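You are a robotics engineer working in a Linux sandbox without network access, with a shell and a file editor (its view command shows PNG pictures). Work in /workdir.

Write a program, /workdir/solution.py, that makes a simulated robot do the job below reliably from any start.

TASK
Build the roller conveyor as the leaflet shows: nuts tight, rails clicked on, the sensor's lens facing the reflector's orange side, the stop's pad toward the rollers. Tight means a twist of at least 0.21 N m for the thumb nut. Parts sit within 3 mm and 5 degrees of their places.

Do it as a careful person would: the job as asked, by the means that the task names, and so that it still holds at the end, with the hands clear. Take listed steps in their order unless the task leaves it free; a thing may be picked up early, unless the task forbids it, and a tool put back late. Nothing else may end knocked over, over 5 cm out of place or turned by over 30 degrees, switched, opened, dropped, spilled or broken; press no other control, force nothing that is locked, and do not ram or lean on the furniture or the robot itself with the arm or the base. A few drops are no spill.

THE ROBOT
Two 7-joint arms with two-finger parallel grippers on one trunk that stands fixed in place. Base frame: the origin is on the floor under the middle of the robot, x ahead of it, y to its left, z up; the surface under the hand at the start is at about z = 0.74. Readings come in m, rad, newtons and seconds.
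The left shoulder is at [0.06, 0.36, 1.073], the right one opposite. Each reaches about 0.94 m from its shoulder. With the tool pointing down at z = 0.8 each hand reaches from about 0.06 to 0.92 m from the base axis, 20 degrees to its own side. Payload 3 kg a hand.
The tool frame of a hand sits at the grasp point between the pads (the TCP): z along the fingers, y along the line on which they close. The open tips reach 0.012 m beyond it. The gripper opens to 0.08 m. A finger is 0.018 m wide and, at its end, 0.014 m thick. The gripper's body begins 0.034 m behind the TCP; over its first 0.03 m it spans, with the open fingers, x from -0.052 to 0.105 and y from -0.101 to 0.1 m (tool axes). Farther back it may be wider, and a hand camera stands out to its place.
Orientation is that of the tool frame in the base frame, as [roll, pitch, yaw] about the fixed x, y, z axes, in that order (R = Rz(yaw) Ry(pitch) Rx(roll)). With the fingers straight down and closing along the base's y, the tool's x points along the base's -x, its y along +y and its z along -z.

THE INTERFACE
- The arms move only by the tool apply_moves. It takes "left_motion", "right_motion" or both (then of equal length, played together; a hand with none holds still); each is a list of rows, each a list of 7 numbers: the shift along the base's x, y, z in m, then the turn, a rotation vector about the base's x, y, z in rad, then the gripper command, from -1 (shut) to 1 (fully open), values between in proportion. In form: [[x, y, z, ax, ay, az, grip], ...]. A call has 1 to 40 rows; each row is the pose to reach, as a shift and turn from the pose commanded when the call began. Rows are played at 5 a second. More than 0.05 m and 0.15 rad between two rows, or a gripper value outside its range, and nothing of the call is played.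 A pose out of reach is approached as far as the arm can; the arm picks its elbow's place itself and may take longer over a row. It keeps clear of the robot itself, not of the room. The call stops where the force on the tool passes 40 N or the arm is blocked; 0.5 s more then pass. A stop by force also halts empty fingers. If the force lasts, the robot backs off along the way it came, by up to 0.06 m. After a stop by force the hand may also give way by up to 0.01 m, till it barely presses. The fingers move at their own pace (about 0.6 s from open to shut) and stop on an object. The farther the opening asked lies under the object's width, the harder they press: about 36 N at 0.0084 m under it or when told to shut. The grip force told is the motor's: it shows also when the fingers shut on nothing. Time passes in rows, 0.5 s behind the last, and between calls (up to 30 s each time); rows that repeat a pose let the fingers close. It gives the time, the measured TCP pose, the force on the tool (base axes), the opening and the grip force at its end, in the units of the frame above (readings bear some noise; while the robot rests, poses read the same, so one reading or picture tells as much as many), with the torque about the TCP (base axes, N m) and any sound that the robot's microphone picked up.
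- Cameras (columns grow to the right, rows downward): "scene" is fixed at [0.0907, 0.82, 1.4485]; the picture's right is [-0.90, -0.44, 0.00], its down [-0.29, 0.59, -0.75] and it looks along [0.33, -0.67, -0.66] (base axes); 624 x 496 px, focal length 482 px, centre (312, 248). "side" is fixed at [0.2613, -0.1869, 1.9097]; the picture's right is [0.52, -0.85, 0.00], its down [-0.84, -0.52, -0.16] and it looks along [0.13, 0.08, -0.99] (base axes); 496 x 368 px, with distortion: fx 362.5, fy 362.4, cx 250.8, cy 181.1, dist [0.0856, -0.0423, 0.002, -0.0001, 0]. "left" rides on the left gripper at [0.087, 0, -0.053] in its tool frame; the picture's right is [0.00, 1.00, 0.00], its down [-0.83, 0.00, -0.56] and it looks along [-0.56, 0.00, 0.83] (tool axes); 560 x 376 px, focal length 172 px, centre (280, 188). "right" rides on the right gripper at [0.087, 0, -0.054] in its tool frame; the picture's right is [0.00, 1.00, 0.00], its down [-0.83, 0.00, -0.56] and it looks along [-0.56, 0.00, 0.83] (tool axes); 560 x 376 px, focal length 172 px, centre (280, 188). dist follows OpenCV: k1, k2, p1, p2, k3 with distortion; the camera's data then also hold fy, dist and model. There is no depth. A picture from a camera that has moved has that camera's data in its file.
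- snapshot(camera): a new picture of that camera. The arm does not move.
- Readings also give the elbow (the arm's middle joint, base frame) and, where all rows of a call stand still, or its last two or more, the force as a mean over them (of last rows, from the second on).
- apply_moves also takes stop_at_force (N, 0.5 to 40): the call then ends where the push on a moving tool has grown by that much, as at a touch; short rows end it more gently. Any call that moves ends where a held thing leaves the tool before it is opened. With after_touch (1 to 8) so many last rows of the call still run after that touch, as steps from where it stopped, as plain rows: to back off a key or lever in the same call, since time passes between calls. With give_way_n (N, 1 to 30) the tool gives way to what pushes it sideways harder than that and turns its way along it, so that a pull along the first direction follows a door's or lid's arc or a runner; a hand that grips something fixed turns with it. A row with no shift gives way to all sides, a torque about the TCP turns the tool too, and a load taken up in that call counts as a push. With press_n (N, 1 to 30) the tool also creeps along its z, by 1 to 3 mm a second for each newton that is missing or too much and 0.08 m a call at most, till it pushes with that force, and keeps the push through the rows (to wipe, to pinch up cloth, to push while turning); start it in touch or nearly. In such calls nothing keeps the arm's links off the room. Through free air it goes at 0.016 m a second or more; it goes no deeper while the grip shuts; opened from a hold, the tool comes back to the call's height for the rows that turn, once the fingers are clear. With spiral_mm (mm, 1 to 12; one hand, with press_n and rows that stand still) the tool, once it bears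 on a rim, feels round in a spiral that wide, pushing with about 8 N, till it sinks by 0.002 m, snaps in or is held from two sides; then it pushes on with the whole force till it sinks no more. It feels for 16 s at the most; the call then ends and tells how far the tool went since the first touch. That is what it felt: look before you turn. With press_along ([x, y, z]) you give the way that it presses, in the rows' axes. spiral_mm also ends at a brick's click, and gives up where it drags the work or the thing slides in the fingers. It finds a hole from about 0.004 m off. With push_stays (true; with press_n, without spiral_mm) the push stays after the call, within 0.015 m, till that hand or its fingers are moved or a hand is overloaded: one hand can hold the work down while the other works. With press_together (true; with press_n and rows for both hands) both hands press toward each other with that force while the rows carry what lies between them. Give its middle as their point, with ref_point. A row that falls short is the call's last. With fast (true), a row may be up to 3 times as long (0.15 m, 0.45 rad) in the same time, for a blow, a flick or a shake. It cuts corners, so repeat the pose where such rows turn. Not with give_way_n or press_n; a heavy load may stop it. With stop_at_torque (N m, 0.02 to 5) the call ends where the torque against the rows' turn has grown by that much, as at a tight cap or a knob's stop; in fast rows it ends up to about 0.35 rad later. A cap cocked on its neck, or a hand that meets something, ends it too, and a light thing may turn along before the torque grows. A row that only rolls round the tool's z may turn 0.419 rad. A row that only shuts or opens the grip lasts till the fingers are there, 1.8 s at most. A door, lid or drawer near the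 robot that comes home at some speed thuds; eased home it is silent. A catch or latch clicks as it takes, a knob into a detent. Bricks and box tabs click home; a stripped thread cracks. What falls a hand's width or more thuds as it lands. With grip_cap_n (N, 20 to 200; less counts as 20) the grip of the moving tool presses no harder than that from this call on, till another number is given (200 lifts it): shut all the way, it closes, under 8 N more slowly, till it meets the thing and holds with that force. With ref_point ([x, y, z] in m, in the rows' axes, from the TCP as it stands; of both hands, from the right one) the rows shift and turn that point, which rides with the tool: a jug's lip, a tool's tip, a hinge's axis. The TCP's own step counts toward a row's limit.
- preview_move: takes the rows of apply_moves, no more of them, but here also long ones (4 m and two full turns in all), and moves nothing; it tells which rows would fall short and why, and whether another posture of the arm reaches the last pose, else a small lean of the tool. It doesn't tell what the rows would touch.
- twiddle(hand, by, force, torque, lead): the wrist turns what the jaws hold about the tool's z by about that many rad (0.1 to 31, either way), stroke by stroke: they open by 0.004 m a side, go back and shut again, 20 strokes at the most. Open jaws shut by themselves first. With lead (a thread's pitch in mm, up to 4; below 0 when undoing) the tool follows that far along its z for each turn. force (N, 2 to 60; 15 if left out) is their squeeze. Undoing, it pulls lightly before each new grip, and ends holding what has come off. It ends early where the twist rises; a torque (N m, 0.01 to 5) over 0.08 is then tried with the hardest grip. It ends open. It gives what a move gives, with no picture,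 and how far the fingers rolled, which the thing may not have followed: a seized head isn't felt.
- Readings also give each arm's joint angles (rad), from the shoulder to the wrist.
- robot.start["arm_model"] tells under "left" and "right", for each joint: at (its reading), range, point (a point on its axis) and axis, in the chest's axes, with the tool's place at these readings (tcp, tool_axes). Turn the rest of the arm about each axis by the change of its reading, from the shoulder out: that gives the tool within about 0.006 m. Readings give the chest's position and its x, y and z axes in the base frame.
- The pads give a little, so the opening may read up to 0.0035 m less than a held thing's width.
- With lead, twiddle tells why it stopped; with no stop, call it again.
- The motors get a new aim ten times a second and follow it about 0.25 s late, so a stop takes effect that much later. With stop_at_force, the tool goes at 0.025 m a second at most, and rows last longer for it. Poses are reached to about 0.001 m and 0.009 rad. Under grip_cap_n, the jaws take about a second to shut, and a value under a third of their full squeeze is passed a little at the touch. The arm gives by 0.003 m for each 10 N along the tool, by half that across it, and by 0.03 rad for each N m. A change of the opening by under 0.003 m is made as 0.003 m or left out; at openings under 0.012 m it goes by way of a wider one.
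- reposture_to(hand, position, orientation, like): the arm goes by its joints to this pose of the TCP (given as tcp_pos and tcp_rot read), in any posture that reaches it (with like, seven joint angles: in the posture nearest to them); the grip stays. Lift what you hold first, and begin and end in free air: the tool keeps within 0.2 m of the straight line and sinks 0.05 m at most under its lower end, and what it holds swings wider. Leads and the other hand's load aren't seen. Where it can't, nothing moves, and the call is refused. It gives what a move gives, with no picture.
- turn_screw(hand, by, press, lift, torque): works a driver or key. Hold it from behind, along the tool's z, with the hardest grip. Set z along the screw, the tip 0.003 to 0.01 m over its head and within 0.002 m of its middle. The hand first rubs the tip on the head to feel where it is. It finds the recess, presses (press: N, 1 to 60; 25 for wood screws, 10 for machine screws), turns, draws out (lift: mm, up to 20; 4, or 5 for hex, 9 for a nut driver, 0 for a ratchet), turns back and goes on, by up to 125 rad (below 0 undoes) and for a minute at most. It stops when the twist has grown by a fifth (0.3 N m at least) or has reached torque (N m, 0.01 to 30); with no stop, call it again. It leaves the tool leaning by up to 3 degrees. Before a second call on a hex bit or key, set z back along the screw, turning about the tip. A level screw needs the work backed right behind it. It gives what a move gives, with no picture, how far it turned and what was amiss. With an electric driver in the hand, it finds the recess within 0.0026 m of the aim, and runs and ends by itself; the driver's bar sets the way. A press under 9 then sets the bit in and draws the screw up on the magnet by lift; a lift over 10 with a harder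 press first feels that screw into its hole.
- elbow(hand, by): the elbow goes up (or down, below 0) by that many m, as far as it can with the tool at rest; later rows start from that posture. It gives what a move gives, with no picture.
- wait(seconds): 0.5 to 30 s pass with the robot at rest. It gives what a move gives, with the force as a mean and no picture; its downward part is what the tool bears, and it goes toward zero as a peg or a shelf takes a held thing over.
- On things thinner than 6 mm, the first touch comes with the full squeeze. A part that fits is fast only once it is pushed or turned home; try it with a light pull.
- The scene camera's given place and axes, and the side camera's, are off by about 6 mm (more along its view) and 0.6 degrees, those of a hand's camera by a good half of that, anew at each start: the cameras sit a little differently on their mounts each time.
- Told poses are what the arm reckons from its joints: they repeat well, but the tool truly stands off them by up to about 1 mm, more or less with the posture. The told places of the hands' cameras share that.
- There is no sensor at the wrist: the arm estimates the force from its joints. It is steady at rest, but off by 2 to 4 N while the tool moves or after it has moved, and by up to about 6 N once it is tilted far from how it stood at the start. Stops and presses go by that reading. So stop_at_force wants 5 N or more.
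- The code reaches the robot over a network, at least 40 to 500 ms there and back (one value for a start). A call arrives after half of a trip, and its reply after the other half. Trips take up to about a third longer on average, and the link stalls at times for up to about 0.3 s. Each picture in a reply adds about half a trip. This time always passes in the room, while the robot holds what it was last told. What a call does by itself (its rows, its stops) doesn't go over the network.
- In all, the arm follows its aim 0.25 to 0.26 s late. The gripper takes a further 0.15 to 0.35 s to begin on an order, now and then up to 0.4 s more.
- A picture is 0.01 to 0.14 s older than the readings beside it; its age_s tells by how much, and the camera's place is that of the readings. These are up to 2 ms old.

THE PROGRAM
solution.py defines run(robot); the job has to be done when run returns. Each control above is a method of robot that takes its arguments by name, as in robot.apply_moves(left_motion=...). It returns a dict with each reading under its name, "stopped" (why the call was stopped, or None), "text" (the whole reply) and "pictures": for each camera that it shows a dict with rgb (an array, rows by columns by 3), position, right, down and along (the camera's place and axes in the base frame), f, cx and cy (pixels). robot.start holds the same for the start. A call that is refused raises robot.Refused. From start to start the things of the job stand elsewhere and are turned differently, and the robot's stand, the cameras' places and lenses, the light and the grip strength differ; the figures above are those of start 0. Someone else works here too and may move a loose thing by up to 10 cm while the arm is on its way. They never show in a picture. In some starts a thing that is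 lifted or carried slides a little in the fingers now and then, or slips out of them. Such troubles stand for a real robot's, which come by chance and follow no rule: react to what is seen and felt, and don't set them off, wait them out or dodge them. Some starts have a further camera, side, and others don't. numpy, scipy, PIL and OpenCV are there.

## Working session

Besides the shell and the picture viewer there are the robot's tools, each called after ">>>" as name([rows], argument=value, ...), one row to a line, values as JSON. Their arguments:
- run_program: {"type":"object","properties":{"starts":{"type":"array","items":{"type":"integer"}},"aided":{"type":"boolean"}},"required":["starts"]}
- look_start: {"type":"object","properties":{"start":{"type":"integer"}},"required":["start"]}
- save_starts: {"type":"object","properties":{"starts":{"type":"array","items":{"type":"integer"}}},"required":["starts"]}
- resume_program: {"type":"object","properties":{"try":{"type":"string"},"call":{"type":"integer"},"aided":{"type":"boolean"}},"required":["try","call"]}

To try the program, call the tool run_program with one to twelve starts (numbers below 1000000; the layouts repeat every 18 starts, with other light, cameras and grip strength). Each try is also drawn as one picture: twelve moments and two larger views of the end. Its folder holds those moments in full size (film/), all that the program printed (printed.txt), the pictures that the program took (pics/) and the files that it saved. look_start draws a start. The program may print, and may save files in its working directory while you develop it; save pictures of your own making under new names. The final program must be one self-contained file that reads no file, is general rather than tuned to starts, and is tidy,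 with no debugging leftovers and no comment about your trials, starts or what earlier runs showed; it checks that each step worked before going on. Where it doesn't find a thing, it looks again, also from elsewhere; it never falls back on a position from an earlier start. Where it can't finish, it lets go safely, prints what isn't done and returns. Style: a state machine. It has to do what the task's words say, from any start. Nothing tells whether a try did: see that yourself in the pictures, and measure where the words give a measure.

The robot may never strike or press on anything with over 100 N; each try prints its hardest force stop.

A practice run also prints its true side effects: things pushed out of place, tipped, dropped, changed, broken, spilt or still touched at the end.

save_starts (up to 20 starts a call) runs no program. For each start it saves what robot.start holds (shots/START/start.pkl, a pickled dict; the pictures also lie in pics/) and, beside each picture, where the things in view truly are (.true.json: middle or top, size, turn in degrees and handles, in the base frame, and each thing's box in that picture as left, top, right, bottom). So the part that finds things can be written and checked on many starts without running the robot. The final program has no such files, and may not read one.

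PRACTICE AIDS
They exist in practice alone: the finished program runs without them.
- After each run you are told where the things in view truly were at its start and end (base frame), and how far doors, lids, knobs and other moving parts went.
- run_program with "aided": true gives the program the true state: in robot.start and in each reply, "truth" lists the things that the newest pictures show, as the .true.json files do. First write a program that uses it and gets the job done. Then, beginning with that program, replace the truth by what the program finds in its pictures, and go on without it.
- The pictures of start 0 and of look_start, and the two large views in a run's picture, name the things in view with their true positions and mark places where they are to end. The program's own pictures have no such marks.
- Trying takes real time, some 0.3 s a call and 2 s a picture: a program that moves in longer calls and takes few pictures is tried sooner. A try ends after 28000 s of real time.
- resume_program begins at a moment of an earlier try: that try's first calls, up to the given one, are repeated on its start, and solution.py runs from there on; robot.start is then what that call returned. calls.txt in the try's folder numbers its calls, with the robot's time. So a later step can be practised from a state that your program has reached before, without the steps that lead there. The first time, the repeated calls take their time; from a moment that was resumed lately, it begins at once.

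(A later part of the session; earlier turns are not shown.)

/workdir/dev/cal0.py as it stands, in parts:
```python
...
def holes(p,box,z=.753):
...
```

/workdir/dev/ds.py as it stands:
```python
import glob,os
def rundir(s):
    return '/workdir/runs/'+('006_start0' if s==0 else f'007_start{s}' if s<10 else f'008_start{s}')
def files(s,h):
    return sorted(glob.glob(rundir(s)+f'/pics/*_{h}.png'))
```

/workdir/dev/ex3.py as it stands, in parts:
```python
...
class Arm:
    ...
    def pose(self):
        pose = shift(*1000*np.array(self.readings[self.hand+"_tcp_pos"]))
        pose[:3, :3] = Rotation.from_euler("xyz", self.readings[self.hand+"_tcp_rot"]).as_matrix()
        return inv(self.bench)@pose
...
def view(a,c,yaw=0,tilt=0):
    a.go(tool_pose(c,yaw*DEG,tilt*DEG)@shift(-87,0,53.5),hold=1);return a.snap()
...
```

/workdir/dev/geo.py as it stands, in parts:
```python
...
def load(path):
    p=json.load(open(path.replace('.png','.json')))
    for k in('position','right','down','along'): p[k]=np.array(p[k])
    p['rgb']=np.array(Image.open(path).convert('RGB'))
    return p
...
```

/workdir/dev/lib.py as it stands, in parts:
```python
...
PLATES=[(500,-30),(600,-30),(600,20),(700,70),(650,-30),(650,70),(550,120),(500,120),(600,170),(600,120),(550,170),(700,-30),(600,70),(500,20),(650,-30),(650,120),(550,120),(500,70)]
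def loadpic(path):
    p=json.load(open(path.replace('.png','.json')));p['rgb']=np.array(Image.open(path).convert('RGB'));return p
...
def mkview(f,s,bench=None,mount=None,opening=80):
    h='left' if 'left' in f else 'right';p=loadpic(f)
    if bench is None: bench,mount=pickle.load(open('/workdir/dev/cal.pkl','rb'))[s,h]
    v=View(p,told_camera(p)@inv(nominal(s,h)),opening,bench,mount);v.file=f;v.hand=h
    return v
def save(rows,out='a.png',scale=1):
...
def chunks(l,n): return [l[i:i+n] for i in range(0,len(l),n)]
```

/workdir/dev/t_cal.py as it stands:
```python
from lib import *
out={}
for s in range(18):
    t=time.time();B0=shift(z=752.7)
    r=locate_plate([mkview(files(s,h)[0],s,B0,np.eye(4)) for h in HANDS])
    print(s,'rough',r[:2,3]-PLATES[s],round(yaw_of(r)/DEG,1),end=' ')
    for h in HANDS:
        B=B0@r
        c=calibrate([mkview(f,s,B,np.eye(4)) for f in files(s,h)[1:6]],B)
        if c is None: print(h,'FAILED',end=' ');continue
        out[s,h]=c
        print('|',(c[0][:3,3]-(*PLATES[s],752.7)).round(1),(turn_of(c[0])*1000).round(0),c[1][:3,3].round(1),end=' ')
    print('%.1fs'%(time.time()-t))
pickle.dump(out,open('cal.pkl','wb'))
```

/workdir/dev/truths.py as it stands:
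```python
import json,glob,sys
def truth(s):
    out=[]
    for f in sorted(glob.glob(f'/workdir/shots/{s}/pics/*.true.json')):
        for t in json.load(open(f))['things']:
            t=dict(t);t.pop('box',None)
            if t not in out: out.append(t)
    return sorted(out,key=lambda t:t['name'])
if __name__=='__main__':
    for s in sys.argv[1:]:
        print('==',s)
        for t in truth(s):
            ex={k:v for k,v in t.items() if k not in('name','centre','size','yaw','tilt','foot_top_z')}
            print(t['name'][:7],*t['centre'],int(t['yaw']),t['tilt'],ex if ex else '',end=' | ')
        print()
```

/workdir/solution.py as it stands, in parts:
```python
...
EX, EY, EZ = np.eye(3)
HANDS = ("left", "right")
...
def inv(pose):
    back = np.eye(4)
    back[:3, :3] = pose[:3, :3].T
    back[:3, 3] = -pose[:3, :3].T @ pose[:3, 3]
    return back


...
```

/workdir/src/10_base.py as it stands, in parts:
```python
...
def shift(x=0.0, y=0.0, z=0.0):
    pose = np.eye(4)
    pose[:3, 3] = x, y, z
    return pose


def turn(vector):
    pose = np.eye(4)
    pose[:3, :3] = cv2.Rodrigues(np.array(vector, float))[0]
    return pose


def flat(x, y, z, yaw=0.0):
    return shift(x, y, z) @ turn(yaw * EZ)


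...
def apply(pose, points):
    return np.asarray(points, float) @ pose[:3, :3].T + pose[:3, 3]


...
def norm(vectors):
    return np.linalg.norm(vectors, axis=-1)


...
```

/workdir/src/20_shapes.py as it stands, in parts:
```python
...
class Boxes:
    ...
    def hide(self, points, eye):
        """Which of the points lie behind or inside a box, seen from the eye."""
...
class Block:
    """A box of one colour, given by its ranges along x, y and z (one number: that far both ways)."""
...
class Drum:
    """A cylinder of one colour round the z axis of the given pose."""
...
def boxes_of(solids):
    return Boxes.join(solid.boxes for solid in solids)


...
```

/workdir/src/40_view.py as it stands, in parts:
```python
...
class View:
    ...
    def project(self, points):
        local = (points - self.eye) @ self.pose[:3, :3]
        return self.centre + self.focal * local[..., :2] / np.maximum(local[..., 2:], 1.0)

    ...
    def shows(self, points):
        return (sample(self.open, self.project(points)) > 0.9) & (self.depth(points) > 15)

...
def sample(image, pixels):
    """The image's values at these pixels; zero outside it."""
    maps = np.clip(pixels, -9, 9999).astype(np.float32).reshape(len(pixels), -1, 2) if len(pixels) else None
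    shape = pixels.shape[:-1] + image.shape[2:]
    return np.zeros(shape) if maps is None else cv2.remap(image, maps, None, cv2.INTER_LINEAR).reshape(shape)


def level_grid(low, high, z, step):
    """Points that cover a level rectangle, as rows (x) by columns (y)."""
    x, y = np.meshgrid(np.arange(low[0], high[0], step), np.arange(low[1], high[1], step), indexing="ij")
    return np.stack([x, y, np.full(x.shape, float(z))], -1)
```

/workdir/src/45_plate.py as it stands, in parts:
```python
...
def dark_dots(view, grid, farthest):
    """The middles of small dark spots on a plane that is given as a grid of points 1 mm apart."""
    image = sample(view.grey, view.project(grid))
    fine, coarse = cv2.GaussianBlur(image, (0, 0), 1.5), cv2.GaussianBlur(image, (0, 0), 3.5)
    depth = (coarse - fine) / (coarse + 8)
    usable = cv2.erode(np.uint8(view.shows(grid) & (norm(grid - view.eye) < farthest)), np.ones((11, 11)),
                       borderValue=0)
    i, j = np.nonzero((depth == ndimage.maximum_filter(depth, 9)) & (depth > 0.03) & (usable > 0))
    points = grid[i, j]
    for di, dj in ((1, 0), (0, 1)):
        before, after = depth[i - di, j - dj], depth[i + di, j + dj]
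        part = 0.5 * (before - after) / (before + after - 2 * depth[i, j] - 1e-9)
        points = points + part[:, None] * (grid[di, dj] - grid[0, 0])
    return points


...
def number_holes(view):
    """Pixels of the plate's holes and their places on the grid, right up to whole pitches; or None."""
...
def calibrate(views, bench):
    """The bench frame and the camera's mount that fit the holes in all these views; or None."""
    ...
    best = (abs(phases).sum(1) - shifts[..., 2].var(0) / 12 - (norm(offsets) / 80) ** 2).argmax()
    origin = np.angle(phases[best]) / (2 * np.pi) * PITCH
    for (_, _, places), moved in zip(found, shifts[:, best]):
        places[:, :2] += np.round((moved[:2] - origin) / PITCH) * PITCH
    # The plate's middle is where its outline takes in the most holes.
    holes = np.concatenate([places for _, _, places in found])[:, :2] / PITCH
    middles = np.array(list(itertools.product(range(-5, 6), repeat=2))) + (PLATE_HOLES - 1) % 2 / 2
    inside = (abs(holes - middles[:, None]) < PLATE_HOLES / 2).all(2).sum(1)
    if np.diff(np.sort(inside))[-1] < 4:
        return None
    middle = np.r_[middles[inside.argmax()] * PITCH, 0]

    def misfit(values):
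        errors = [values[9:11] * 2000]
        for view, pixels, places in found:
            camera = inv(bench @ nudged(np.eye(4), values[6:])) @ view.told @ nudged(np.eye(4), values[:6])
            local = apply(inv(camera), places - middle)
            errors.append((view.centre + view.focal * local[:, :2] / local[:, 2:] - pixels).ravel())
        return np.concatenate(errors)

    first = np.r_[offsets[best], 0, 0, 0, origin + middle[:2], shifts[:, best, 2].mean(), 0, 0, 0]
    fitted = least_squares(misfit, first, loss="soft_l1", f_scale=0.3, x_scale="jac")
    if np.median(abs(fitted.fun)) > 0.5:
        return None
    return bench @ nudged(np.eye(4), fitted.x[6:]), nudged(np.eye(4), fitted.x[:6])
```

```bash
cd /workdir && cat > src/30_kit.py <<'E'


# ---------------------------------------------------------------- the kit

PITCH = 12.7
PLATE_HOLES = np.array([18, 31])
TABLE = -12.7
WALL_X, WALL_HEIGHT, FLANGE = 45.0, 52.0, 3.2
STUD_X, STUD_HEIGHT, PIN_Y = 88.9, 15.0, 114.3
SLOTS = (np.arange(8) - 3.5) * 35.0
AXLE_HEIGHT = 35.0
SOCKET_HEIGHT = 15.0
PLATE_SOCKETS = ((-60, 172), (60, 172), (0, -172))
HOLDER_SOCKETS = ((-175, -130), (-175, -70), (-175, -10))
SHELF = TABLE + 6.0
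ALONG_X = turn(np.pi / 2 * EY)


def around(middle, half):
    return middle - half, middle + half


def frame_solids():
    ends = np.r_[-146.05, np.c_[SLOTS - 3.5, SLOTS + 3.5].ravel(), 146.05].reshape(-1, 2)
    return ([Block(146.05, (-57, -2), (0, FLANGE)), Block(146.05, 2, (0, 32))]
            + [Block(tooth, 2, (32, WALL_HEIGHT)) for tooth in ends])


def roller_solids(colour):
    return [Drum(10, 38, colour, ALONG_X)] + [Drum(radius, (s * 38, s * end), "metal", ALONG_X)
                                               for s in (-1, 1) for radius, end in ((5, 41.5), (3, 53))]


SOLIDS = {
    "frame": frame_solids(),
    "nut": [Drum(13.5, 9, "black")],
    "rubber roller": roller_solids("black"),
    "steel roller": roller_solids("metal"),
    "rail": [Block(149.5, 6, 9.5, "blue")],
    "reflector": [Block(7, 17, (50, 84), "white"), Block(6, 6, (0, 50)), Block((7, 7.2), 15.5, (51.5, 82.5), "orange")],
    "sensor": [Block(12, 12, (50, 84), "yellow"), Block(6, 6, (0, 50)), Drum(9, (12, 19), "lens", shift(z=70) @ ALONG_X)],
    "stop": [Block(9, 27, (40, 70), "red"), Block(6, 6, (0, 40)), Block((9, 13), 23, (47, 67), "black")],
}
FIXTURES = (
    [Block(*PLATE_HOLES * PITCH / 2, (TABLE, 0))]
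    + [Drum(3.7, (0, 11), pose=shift(x, y)) for x in (-STUD_X, STUD_X) for y in (-PIN_Y, PIN_Y)]
    + [Drum(2.5, (0, STUD_HEIGHT), pose=shift(x)) for x in (-STUD_X, STUD_X)]
    + [Block(around(x, 9.5), around(y, 9.5), (0, SOCKET_HEIGHT), "black") for x, y in PLATE_SOCKETS]
    + [Block(around(-175, 20), (-160, 20), (TABLE, SHELF))]
    + [Block(around(x, 9.5), around(y, 9.5), (SHELF, SHELF + SOCKET_HEIGHT)) for x, y in HOLDER_SOCKETS]
    + [Block((-186, 126), around(-288, 52), (TABLE, SHELF))]
    + [Block((-186, 126), around(y, 2), (SHELF, TABLE + 26)) for y in around(-288, 45)])
E
cat > src/50_fit.py <<'E'


# ---------------------------------------------------------------- fitting a shape to pictures

def visible_edges(solids, pose, view, others=None):
    """Points on the edges that this view shows, their directions and the solid that each is on."""
    eye = apply(inv(pose), view.eye)
    edges = [solid.edges(eye) for solid in solids]
    owner = np.repeat(np.arange(len(solids)), [len(rows) for rows in edges])
    point, along, one, two = np.concatenate(edges).transpose(1, 0, 2)
    facing = np.array([((eye - point) * face).sum(1) > 0 for face in (one, two)])
    placed = apply(pose, point)
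    keep = np.flatnonzero(facing.any(0) & view.shows(placed))
    own = boxes_of(solids)
    for face, other in ((one, two), (two, one)):
        probe = point[keep] + 0.3 * face[keep] - 0.1 * other[keep]
        buried = (abs((probe - own.middles[:, None]) @ own.axes) < own.halves[:, None]).all(2).any(0)
        keep = keep[~buried]
    keep = keep[~own.hide(point[keep] + 0.2 * (one + two)[keep], eye)]
    if others is not None:
        keep = keep[~others.hide(placed[keep], view.eye)]
    turned = pose[:3, :3].T
    return placed[keep], along[keep] @ turned, (one + two)[keep] @ turned, ~facing.all(0)[keep], owner[keep]
E
cat >> dev/lib.py <<'E'
def runview(run,n,s=0,opening=80):
    return mkview(glob.glob(f'/workdir/runs/{run}_start{s}/pics/{n:03d}_*.png')[0],s,opening=opening)
def overlay(v,items,zoom=3,crop=None,margin=15,size=None):
    pts=[v.project(visible_edges(so,po,v)[0]) for so,po in items]
    if crop is None:
        a=pts[0] if len(pts[0]) else np.array([[0,0],[560,376]]);crop=(*np.maximum(a.min(0)-margin,0).astype(int),*np.minimum(a.max(0)+margin,(560,376)).astype(int))
    l,t,r,b=crop
    if size: zoom=size/max(r-l,b-t)
    im=cv2.resize(v.rgb[t:b,l:r],None,fx=zoom,fy=zoom,interpolation=cv2.INTER_CUBIC)
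    for k,a in enumerate(pts):
        for u in ((a-(l,t)+.5)*zoom-.5): cv2.circle(im,tuple(int(round(x)) for x in u),1,[(0,255,0),(255,0,255),(0,255,255),(255,255,0)][k%4],-1)
    return im
E
cd dev; ls ../runs/012_start0/pics/*.png ../runs/013_start0/pics/*.png ../runs/014_start0/pics/*.png | sed 's/.*runs.//; s/_start0.pics//; s/.png//' | tr '\n' ' '; cat > t1.py <<'E'
from lib import *
F=SOLIDS['frame']
fs=sorted(glob.glob('../runs/013_start0/pics/*right.png'))[-4:]
vs=[mkview(f,0) for f in fs]+[mkview(files(0,'right')[k],0) for k in (9,10)]
ims=[overlay(v,[(F,flat(45,1,0,np.pi/2)),(F,flat(-45,1,0,-np.pi/2)),(FIXTURES,np.eye(4))],1.75,(0,0,560,340)) for v in vs]
save(chunks(ims,2))
E
python t1.py
```

```text
012/137_left 012/257_left 012/273_left 012/285_left 012/350_left 012/359_left 012/368_right 012/373_right 012/376_right 012/378_right 012/385_right 012/391_right 012/394_right 012/396_right 012/403_right 012/408_right 012/411_right 012/413_right 012/420_right 012/426_right 012/428_right 012/441_right 012/448_right 012/453_right 012/455_right 012/469_right 013/370_right 013/389_right 013/391_right 013/393_right 013/395_right 014/102_left 014/105_left 014/107_left 014/119_right 014/125_right 014/127_right 014/146_right 014/148_right 014/150_right 
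```

View /workdir/v/a.png

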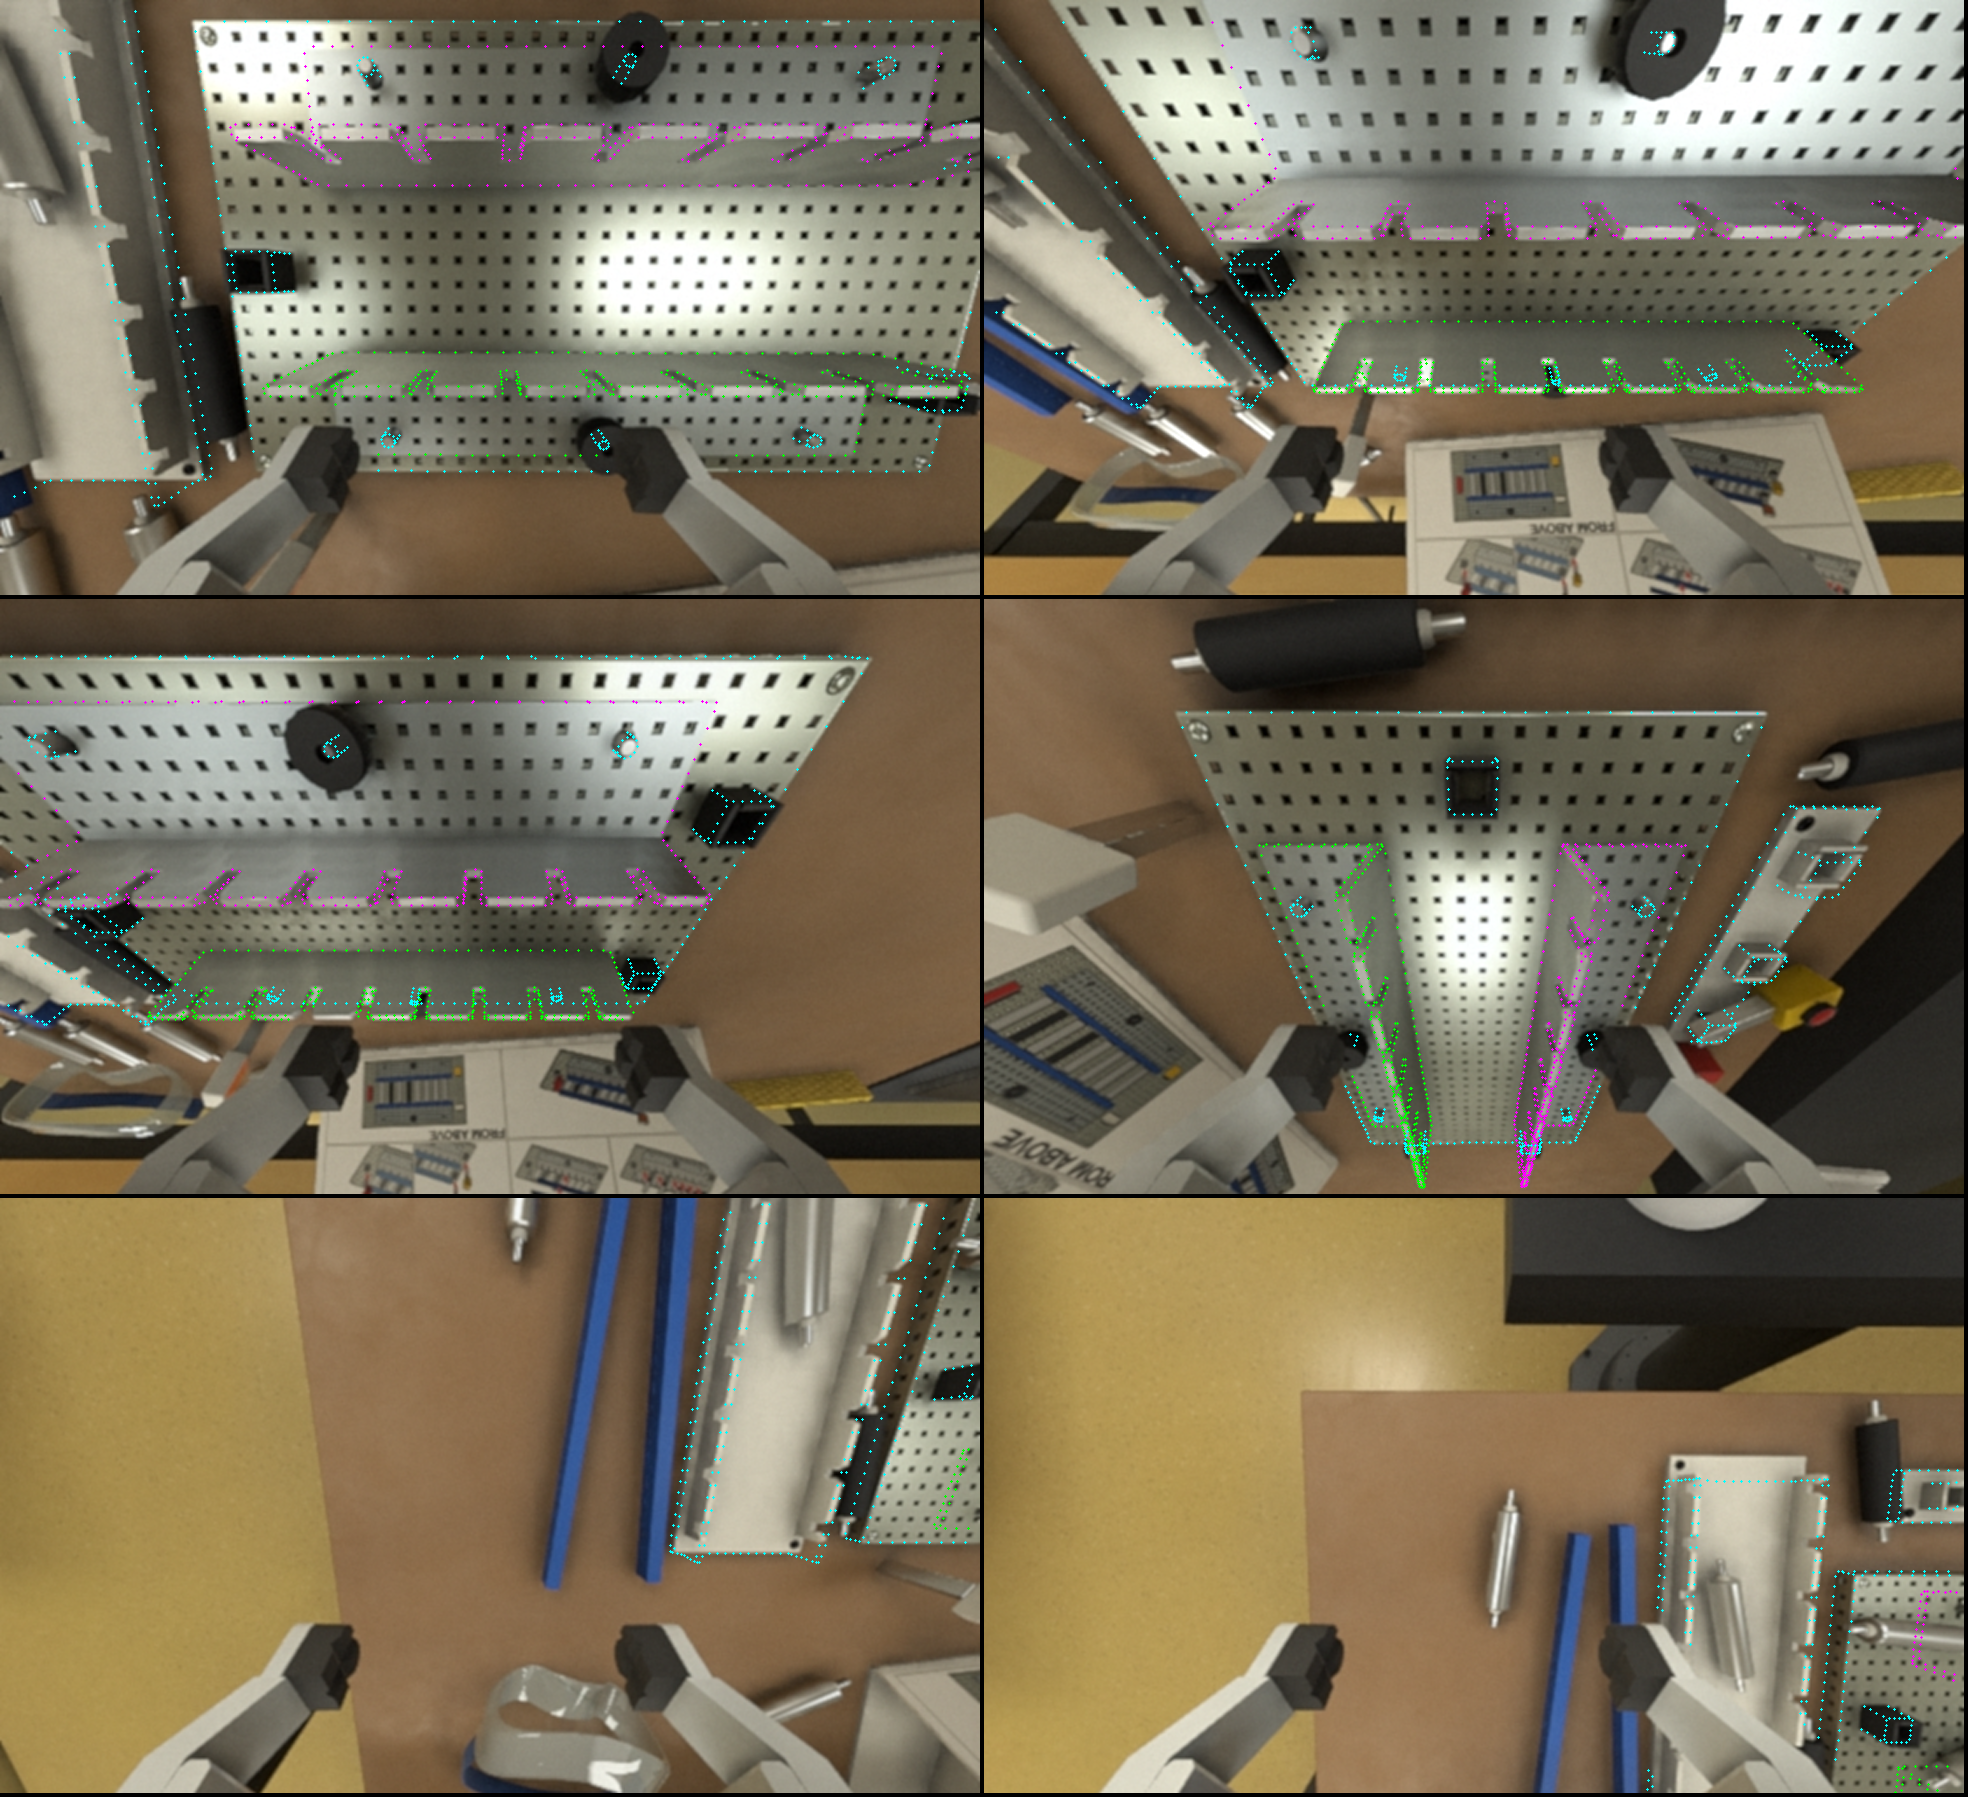

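```bash
cd /workdir/dev && cat >> lib.py <<'E'
def plane(v,o,a,b,ar,br,res=.3,tick=10,gain=1):
    o,a,b=map(np.array,(o,a,b))
    A,B=np.meshgrid(np.arange(*ar,res),np.arange(*br,res))
    im=cv2.remap(v.rgb,v.project(o+A[...,None]*a+B[...,None]*b).astype(np.float32),None,cv2.INTER_CUBIC)
    im=np.uint8(255*(im/255.)**(1/gain))
    xs=range(int(np.ceil(ar[0]/tick))*tick,int(ar[1]),tick);ys=range(int(np.ceil(br[0]/tick))*tick,int(br[1]),tick)
    for x in xs:
        u=int((x-ar[0])/res);cv2.putText(im,str(x),(u-10,9),0,.28,(0,255,255))
        for y in ys: cv2.circle(im,(u,int((y-br[0])/res)),1,(0,255,0),-1)
    for y in ys: cv2.putText(im,str(y),(0,int((y-br[0])/res)+3),0,.28,(0,255,255))
    return im
E
cat > t1.py <<'E'
from lib import *
s=5
V=[mkview(f,s) for f in files(s,'right')]
for v in V: print(v.eye,end='')
a=plane(V[12],(0,0,SHELF),EX,EY,(-230,150),(-355,-220))
b=plane(V[12],(0,-331,0),EX,-EZ,(-230,150),(-30,20))
c=plane(V[8],(0,0,SHELF),EX,EY,(-230,150),(-355,-220))
d=plane(V[7],(0,-331,0),EX,-EZ,(-230,150),(-30,20))
e=plane(V[11],(0,0,13),EX,EY,(-230,150),(-355,-220))
save([[a],[b],[c],[d],[e]])
E
python t1.py
```

```text
[-121.89 -284.9   303.99][-23.07 -37.37 232.58][-25.36 -90.87 183.99][ 26.57 -53.01 183.44][-82.58  22.91 178.38][-55.36 -57.17 203.04][ 53.14 -67.65 141.55][  45.28 -167.31  242.55][  45.18 -337.91  243.  ][  45.2  -507.71  243.15][-161.49 -507.04  243.05][-162.59 -337.55  243.4 ][-162.29 -167.54  243.16]
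```

View /workdir/v/a.png

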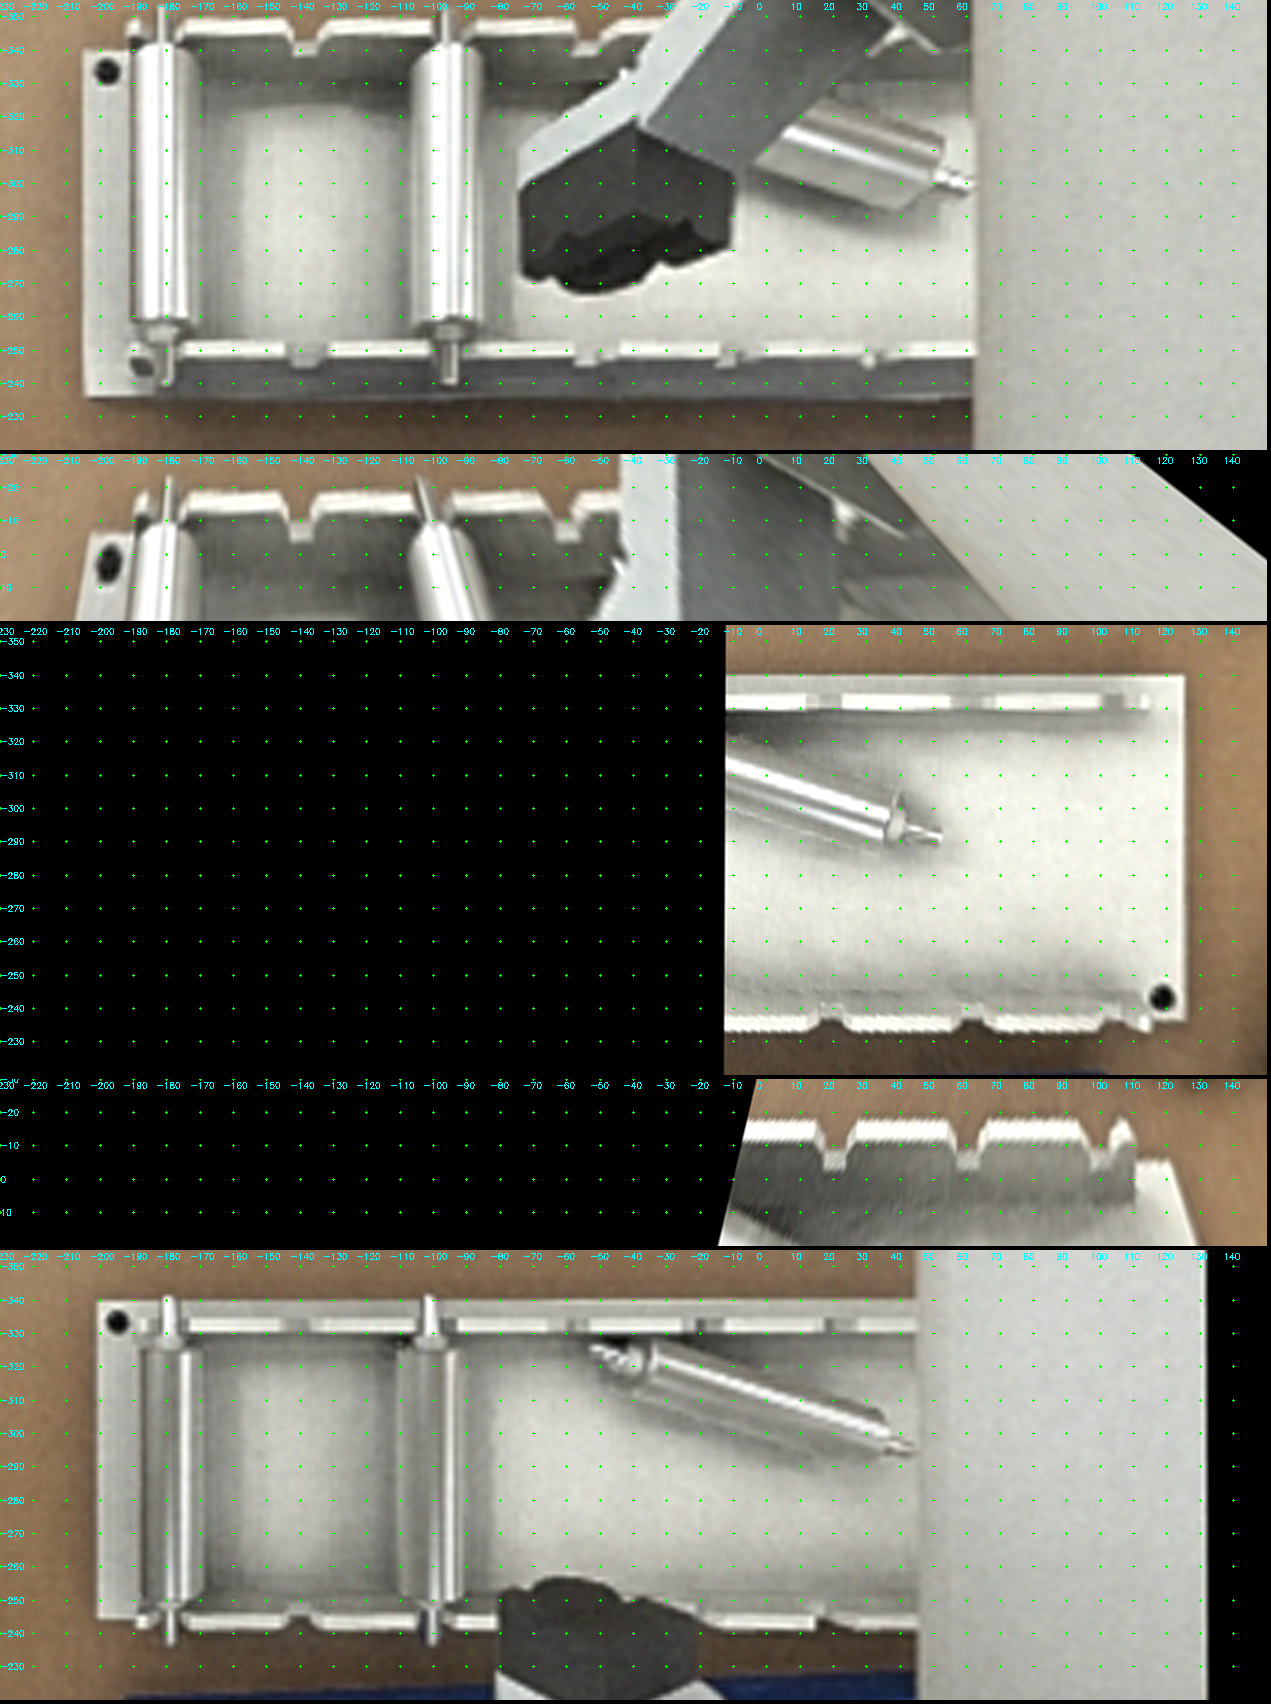

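```bash
cd /workdir && python - <<'E'
s=open('src/30_kit.py').read()
s=s.replace("Block((-186, 126), around(-288, 52)","Block((-205, 125), around(-288, 52)").replace("Block((-186, 126), around(y, 2), (SHELF, TABLE + 26))","Block((-190, 110), around(y, 2), (SHELF, TABLE + 25))")
open('src/30_kit.py','w').write(s)
E
cd dev; cat >> lib.py <<'E'
NAMES={'side frame':'frame','thumb nut':'nut','guide rail':'rail','light sensor':'sensor','end stop':'stop'}
def true_parts(s,things=None):
    out=[]
    for t in things or truth(s):
        k=NAMES.get(t['name'],t['name']);c=np.multiply(t['centre'],1000)-(*PLATES[s%18],752.7)
        if k in SOLIDS: out.append((k,c,t['yaw'],t['tilt']))
    return out
def allviews(s,skip=1): return [mkview(f,s) for h in HANDS for f in files(s,h)[skip:]]
E
cat > t_cal2.py <<'E'
from lib import *
out=pickle.load(open('cal.pkl','rb'))
for s,h in ((3,'right'),(11,'left'),(11,'right')):
    B=shift(*PLATES[s],752.7)
    V=[mkview(f,s,B,np.eye(4)) for f in files(s,h)[1:8]]
    print([None if (n:=number_holes(v)) is None else len(n[0]) for v in V])
    c=calibrate(V,B);print(s,h,c and (c[0][:3,3],c[1][:3,3]))
    if c: out[s,h]=c
    if s==3: ims=[v.rgb for v in V[:4]]
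pickle.dump(out,open('cal.pkl','wb'))
save(chunks(ims+[loadpic(files(11,h)[0])['rgb'] for h in HANDS],3))
E
python t_cal2.py
```

```text
[409, 362, 352, 378, 311, 103, 154]
3 right None
[377, 328, 346, 384, 193, 57, 151]
11 left None
[473, 374, 404, 406, 333, 70, 158]
11 right (array([699.88, -29.6 , 755.32]), array([ 0.94, -0.03, -3.47]))
```

View /workdir/v/a.png

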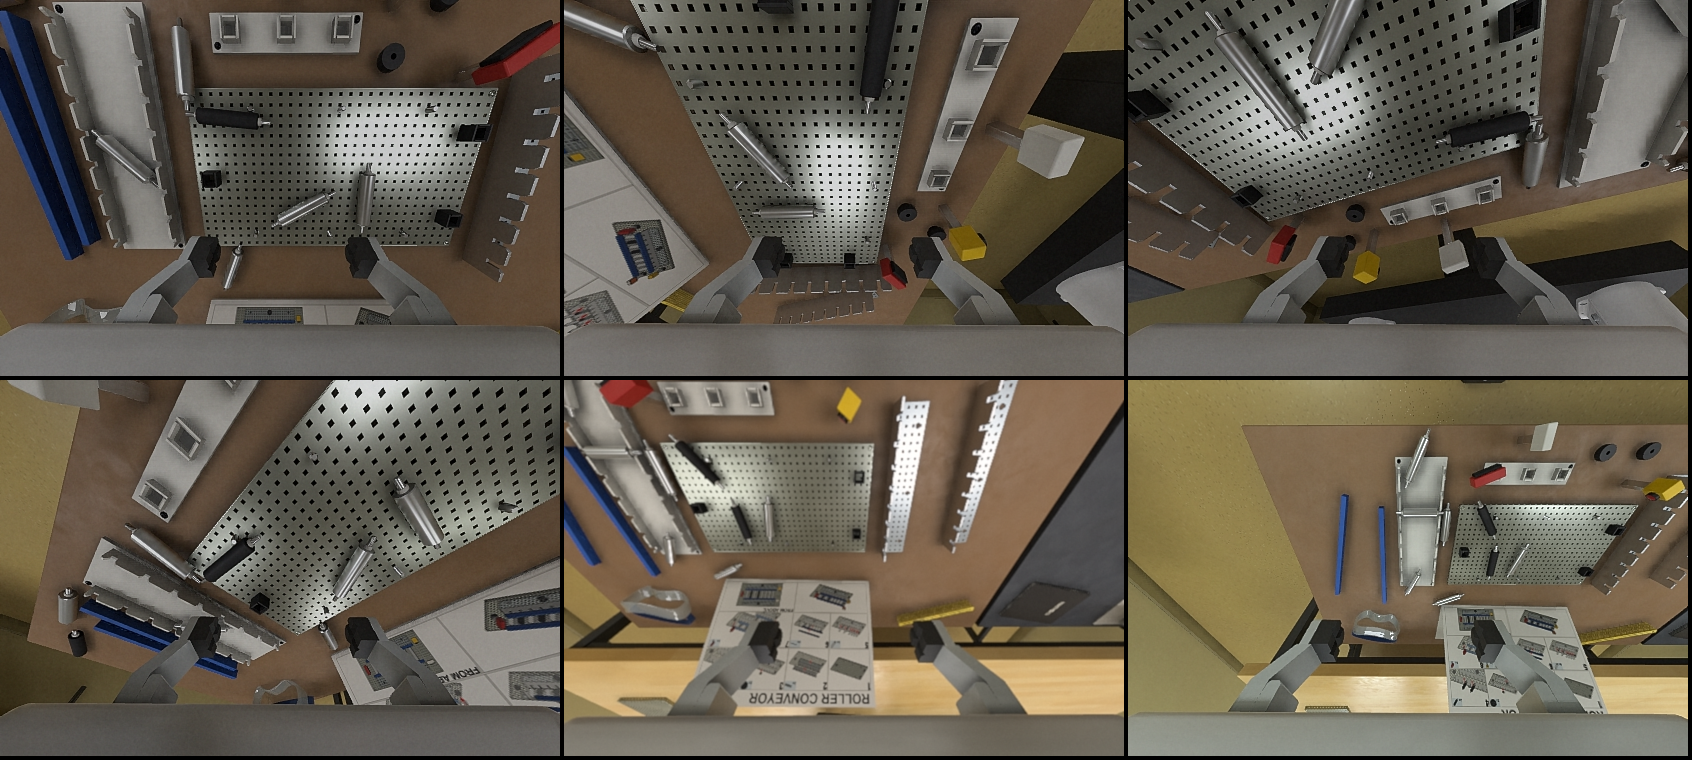

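```bash
cd /workdir/dev && cat > t1.py <<'E'
from lib import *
import lib
src=open('../src/45_plate.py').read().replace("    if np.diff(np.sort(inside))[-1] < 4:","    print(offsets[best],abs(phases[best]),shifts[:,best,2],np.sort(inside)[-3:],len(holes))\n    if np.diff(np.sort(inside))[-1] < 4:").replace("    if np.median(abs(fitted.fun)) > 0.5:","    k=2\n    for v,p,_ in found: e=fitted.fun[k:k+2*len(p)].reshape(-1,2);k+=2*len(p);print('  ',e.mean(0),e.std(0),loadpic(v.file)['age_s'])\n    print(fitted.x)\n    if np.median(abs(fitted.fun)) > 0.5:")
exec(src,lib.__dict__)
for s,h in ((3,'right'),(11,'left'),(11,'right'),(0,'left')):
    B=shift(*PLATES[s],752.7)
    V=[mkview(f,s,B,np.eye(4)) for f in files(s,h)[1:8]]
    c=lib.calibrate(V,B)
E
python t1.py
```

```text
[-1.4 -0.  -5. ] [1.   0.99] [0.48 0.53 0.77 0.42 0.47 0.7  0.61] [2060 2068 2068] 2069
[-1.4 -1.4 -2. ] [0.98 0.99] [0.95 0.   0.03 0.12 0.08 0.05 0.21] [1831 1834 1834] 1836
[ 0.7 -0.  -4. ] [0.99 1.  ] [3.05 2.91 2.99 2.97 2.76 3.01 2.57] [2169 2204 2214] 2218
   [-0.08  0.16] [0.12 0.13] 0.111
   [ 0.33 -0.33] [0.13 0.21] 0.13
   [-0.15  0.06] [0.14 0.15] 0.109
   [-0.03 -0.12] [0.13 0.11] 0.124
   [0.09 0.11] [0.15 0.16] 0.116
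   [-0.4  0.2] [0.22 0.24] 0.131
   [ 0.07 -0.01] [0.15 0.14] 0.112
[ 0.94 -0.03 -3.47  0.   -0.01 -0.   -0.12  0.4   2.62  0.    0.    0.  ]
[-1.4  3.5  4. ] [0.99 1.  ] [0.55 0.39 0.44 0.44 0.49 0.3  0.44] [2280 2310 2324] 2326
   [-0.03 -0.12] [0.1  0.12] 0.028
   [-0.1  -0.02] [0.12 0.11] 0.026
   [ 0.06 -0.01] [0.1  0.11] 0.035
   [-0.01 -0.  ] [0.11 0.13] 0.03
   [0.06 0.03] [0.14 0.13] 0.04
   [0.09 0.01] [0.18 0.28] 0.04
   [0.   0.17] [0.1  0.12] 0.04
[-1.77  3.42  4.23  0.    0.   -0.01 -0.19  1.18  0.22  0.    0.    0.  ]
```

```bash
cd /workdir && python - <<'E'
s=open('src/45_plate.py').read()
s=s.replace("""    image = sample(view.grey, view.project(grid))
    fine, coarse = cv2.GaussianBlur(image, (0, 0), 1.5), cv2.GaussianBlur(image, (0, 0), 3.5)
    depth = (coarse - fine) / (coarse + 8)
""","""    image = cv2.GaussianBlur(sample(view.grey, view.project(grid)), (0, 0), 0.7)
    filled = cv2.morphologyEx(image, cv2.MORPH_CLOSE, cv2.getStructuringElement(cv2.MORPH_ELLIPSE, (9, 9)))
    depth = cv2.GaussianBlur((filled - image) / (filled + 8), (0, 0), 1.4)
""").replace("(depth > 0.03)","(depth > 0.05)")
open('src/45_plate.py','w').write(s)
E
cd dev; sed -i 's/\[1:6\]/[1:7]/; s/files(s,h)\[0\],s,B0,np.eye(4)) for h in HANDS/files(s,h)[k],s,B0,np.eye(4)) for h in HANDS for k in ((0,1) if h=="left" else (0,))/' t_cal.py; python t_cal.py | cut -c1-150
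cat > t_col.py <<'E'
from lib import *
from collections import defaultdict
D=defaultdict(list)
for s in range(18):
  for h in HANDS:
    V=[mkview(f,s) for f in files(s,h)[1:]];tv=[]
    for v in V:
        g=level_grid((-250,-600),(300,600),TABLE,10).reshape(-1,3);g=g[v.shows(g)&(norm(g-v.eye)<400)]
        c=sample(v.rgb,v.project(g)).astype(float)+2;L=np.log(c);m=(abs(L[:,0]-L[:,1]-.32)<.17)&(abs(L[:,2]-L[:,1]+.33)<.2)
        v.t=np.median(c[m],0);tv.append(v.t)
    tv=np.array(tv);L=np.log(tv)
    if h=='left':print(s,h,tv[:,1].astype(int),np.median(L[:,0]-L[:,1]).round(2),np.median(L[:,2]-L[:,1]).round(2),(L[:,0]-L[:,1]).std().round(3),(L[:,2]-L[:,1]).std().round(3))
    for v in V:
        for k,c,yaw,tilt in true_parts(s):
            if k in('sensor','reflector','stop'):
                if tilt>5: continue
                c=c+(0,0,25 if k!='stop' else 31)
            if k=='frame': continue
            P=c+np.random.uniform(-3,3,(6,3))
            if v.shows(P).all() and norm(c-v.eye)<350: D[k]+=list((sample(v.rgb,v.project(P))+2.)/v.t)
        for k,P in (('tray',level_grid((-170,-310),(100,-270),SHELF,20).reshape(-1,3)),('table',level_grid((-250,-600),(170,600),TABLE,40).reshape(-1,3))):
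            P=P[v.shows(P)&(norm(P-v.eye)<350)]
            if k=='table': P=P[(abs(P[:,1])>360)|(P[:,0]>130)]
            if len(P): D[k]+=list((sample(v.rgb,v.project(P))+2.)/v.t)
for k,c in D.items():
    L=np.log(np.array(c)*(1.38,1,.72));q=(10,25,50,75,90)
    print(k,len(c),'v',np.percentile(L.max(1),q),'a',np.percentile(L[:,0]-L[:,1],q),'b',np.percentile(L[:,2]-L[:,1],q))
E
python t_col.py
```

```text
0 rough [-7.34  4.7 ] -0.3 | [-0.2  1.2  0. ] [1. 0. 0.] [-1.8  3.4  4.4] | [ 0.5 -0.4  0.5] [ 0. -1.  0.] [ 0.7  0.7 11.6] 1.1s
1 rough [ 2.19 -6.16] -0.3 | [-1.5 -0.  -0.6] [-0.  1. -1.] [ 2.5 -2.4  0.9] | [ 0.7 -0.2  0.5] [-1. -0.  1.] [ 1.   0.9 -4.4] 1.1s
2 rough [3.46 5.84] 0.3 | [-1.2  0.2  0.2] [-0.  0.  2.] [-6.5  0.5  0.6] | [0.7 0.7 1.2] [-1. -1.  0.] [ 1.   1.2 -0.7] 1.2s
3 rough [-8.4 -0.1] 0.3 | [ 0.4 -0.8  0.5] [-3.  1.  1.] [-4.8  4.1 -0.2] right FAILED 1.1s
4 rough [1.67 2.49] 0.3 | [-0.1 -0.3 -0.7] [-0.  1.  3.] [ 3.2  2.5 -2.1] | [-0.6  0.9 -0. ] [0. 1. 2.] [ 0.9 -2.1  6. ] 1.1s
5 rough [ 5.21 -1.18] 0.3 | [ 0.3 -0.6  0.4] [-0. -1.  1.] [-3.6 -2.  -0.6] | [-0.4  1.   0.8] [ 0. -0.  0.] [ 2.4  1.5 -4.8] 1.2s
6 rough [-2.89 -4.6 ] 0.3 | [ 0.1 -0.8 -0. ] [-0.  1.  0.] [-1.5  0.8 -1.8] | [-0.8  0.1  0.4] [-1.  1. -0.] [ 2.5 -1.6 -1.1] 1.2s
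7 rough [-3.76 -2.73] -0.3 | [ 1.4 -1.   0.9] [-1. -1.  2.] [-1.5  2.3  1.7] | [-0.9  0.   0.3] [-0.  0.  1.] [ 1.1  0.2 -0.3] 1.1s
8 rough [ 5.14 -8.57] 0.3 | [0.5 1.  0.1] [-0. -0. -0.] [ 3.5  0.9 -2. ] | [-0.6 -0.6  0.8] [-0.  1. -2.] [ 1.2 -3.6 -0.8] 1.2s
9 rough [2.   1.25] 0.3 | [-0.1  1.8 -0.4] [ 2. -1.  1.] [1.8 0.7 5.3] | [0.1 0.8 0.1] [2. 0. 1.] [ 2.2 -0.4  2.2] 1.1s
10 rough [-2.28 -4.13] 0.3 | [-0.2 -0.4  0. ] [ 1. -1. -1.] [-1.3 -2.7 -2.2] | [0.3 0.4 0.1] [ 1. -0.  1.] [ 3.5 -3.9  6.2] 1.2s
11 rough [ 6.3  -5.22] 0.3 left FAILED | [-0.1  0.4  2.6] [1. 0. 0.] [ 1.  -0.1 -3.4] 1.0s
12 rough [ 4.26 -1.75] 0.8 | [1.1 0.5 0.9] [-0. -2.  0.] [ 0.9 -1.2  4.2] | [-0.1 -0.3  0.7] [ 0. -2. -0.] [-1.1  3.1 -2.2] 1.2s
13 rough [-0.88  1.18] 0.3 | [-0.5  1.  -0.2] [2. 2. 0.] [-2.7 -2.7  5.1] | [-0.4 -0.2  0.1] [1. 0. 2.] [ 0.6 -1.   3.9] 1.1s
14 rough [ 0.8  -3.13] 0.3 | [-0.2  0.6 -0.7] [-2.  0. -1.] [ 2.1 -1.2  4.6] | [ 0.3 -0.4  0.6] [-1. -0. -0.] [ 3.6 -4.2  1.2] 1.2s
15 rough [  4.13 -11.12] 0.3 | [-0.2 -0.  -0.7] [ 0. -0. -0.] [-3.1 -2.6  3.5] | [0.1 0.7 0.6] [ 0. -1.  0.] [-0.2  1.6  1.2] 1.1s
16 rough [ 2.78 -6.73] 0.3 | [ 0.5 -0.7  1.5] [-0. -1.  3.] [ 0.7  0.7 -3.2] | [-0.2  0.6  0.6] [ 2. -0.  1.] [-0.8  4.9 -3.2] 1.1s
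17 rough [-0.35 -6.69] 0.3 | [-0.5 -0.1 -0.1] [-1. -1.  1.] [ 1.4 -3.4 -2.4] | [ 1.  -0.3  0.5] [-2. -1. -1.] [ 3.2  0.8 -1.5] 1.1s
0 left [ 80  89  74  89 101  88  90 115 112 103  98  89] 0.25 -0.36 0.01 0.014
1 left [ 67  80  93  91  77  78  73  98 100  95 100 104] 0.25 -0.3 0.008 0.016
2 left [100 103  84 107 109 104  97 132 140 143 137 117] 0.23 -0.3 0.015 0.01
3 left [ 80  89  79  91  96  93  89 101  97 109 100  89] 0.27 -0.3 0.006 0.018Traceback (most recent call last):
  File "/workdir/dev/t_col.py", line 6, in <module>
    V=[mkview(f,s) for f in files(s,h)[1:]];tv=[]
       ~~~~~~^^^^^
  File "/workdir/dev/lib.py", line 17, in mkview
    if bench is None: bench,mount=pickle.load(open('/workdir/dev/cal.pkl','rb'))[s,h]
                                  ~~~~~~~~~~~~~~~~~~~~~~~~~~~~~~~~~~~~~~~~~~~~~~^^^^^
KeyError: (3, 'right')
```

```bash
cd /workdir/dev && cat > t1.py <<'E'
from lib import *
import lib
src=open('../src/45_plate.py').read().replace("    if np.diff(np.sort(inside))[-1] < 4:","    print(origin);[print(*zip(*[x.astype(int).tolist() for x in np.unique(holes[:,k].round(),return_counts=True)])) for k in (0,1)]\n    if np.diff(np.sort(inside))[-1] < 4:")
exec(src,lib.__dict__)
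for s,h in ((3,'right'),(11,'left'),(11,'right')):
    B=shift(*PLATES[s],752.7)
    V=[mkview(f,s,B,np.eye(4)) for f in files(s,h)[1:7]]
    c=lib.calibrate(V,B)
E
python t1.py
```

```text
[6.05 0.48]
(-9, 92) (-8, 92) (-7, 72) (-6, 83) (-5, 127) (-4, 132) (-3, 132) (-2, 130) (-1, 119) (0, 113) (1, 116) (2, 103) (3, 91) (4, 99) (5, 108) (6, 114) (7, 99) (8, 102)
(-18, 1) (-15, 48) (-14, 49) (-13, 54) (-12, 78) (-11, 72) (-10, 76) (-9, 68) (-8, 79) (-7, 83) (-6, 74) (-5, 75) (-4, 73) (-3, 76) (-2, 75) (-1, 78) (0, 79) (1, 87) (2, 86) (3, 75) (4, 41) (5, 66) (6, 81) (7, 79) (8, 72) (9, 62) (10, 57) (11, 45) (12, 16) (13, 11) (14, 8)
[-5.61  0.82]
(-8, 85) (-7, 82) (-6, 88) (-5, 82) (-4, 82) (-3, 92) (-2, 100) (-1, 117) (0, 101) (1, 98) (2, 98) (3, 97) (4, 92) (5, 85) (6, 85) (7, 90) (8, 80) (9, 79)
(-14, 2) (-13, 11) (-12, 21) (-11, 22) (-10, 27) (-9, 31) (-8, 28) (-7, 32) (-6, 59) (-5, 71) (-4, 69) (-3, 46) (-2, 45) (-1, 69) (0, 74) (1, 80) (2, 79) (3, 79) (4, 79) (5, 77) (6, 78) (7, 78) (8, 77) (9, 67) (10, 76) (11, 76) (12, 57) (13, 43) (14, 41) (15, 39)
[ 6.12 -0.  ]
(-11, 1) (-9, 93) (-8, 90) (-7, 98) (-6, 93) (-5, 93) (-4, 132) (-3, 139) (-2, 141) (-1, 115) (0, 111) (1, 122) (2, 122) (3, 117) (4, 109) (5, 109) (6, 130) (7, 123) (8, 115)
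(-18, 2) (-17, 1) (-15, 44) (-14, 50) (-13, 49) (-12, 55) (-11, 52) (-10, 55) (-9, 65) (-8, 61) (-7, 45) (-6, 83) (-5, 83) (-4, 84) (-3, 63) (-2, 51) (-1, 75) (0, 80) (1, 86) (2, 86) (3, 86) (4, 86) (5, 84) (6, 83) (7, 83) (8, 81) (9, 74) (10, 71) (11, 73) (12, 67) (13, 50) (14, 34) (15, 11)
```

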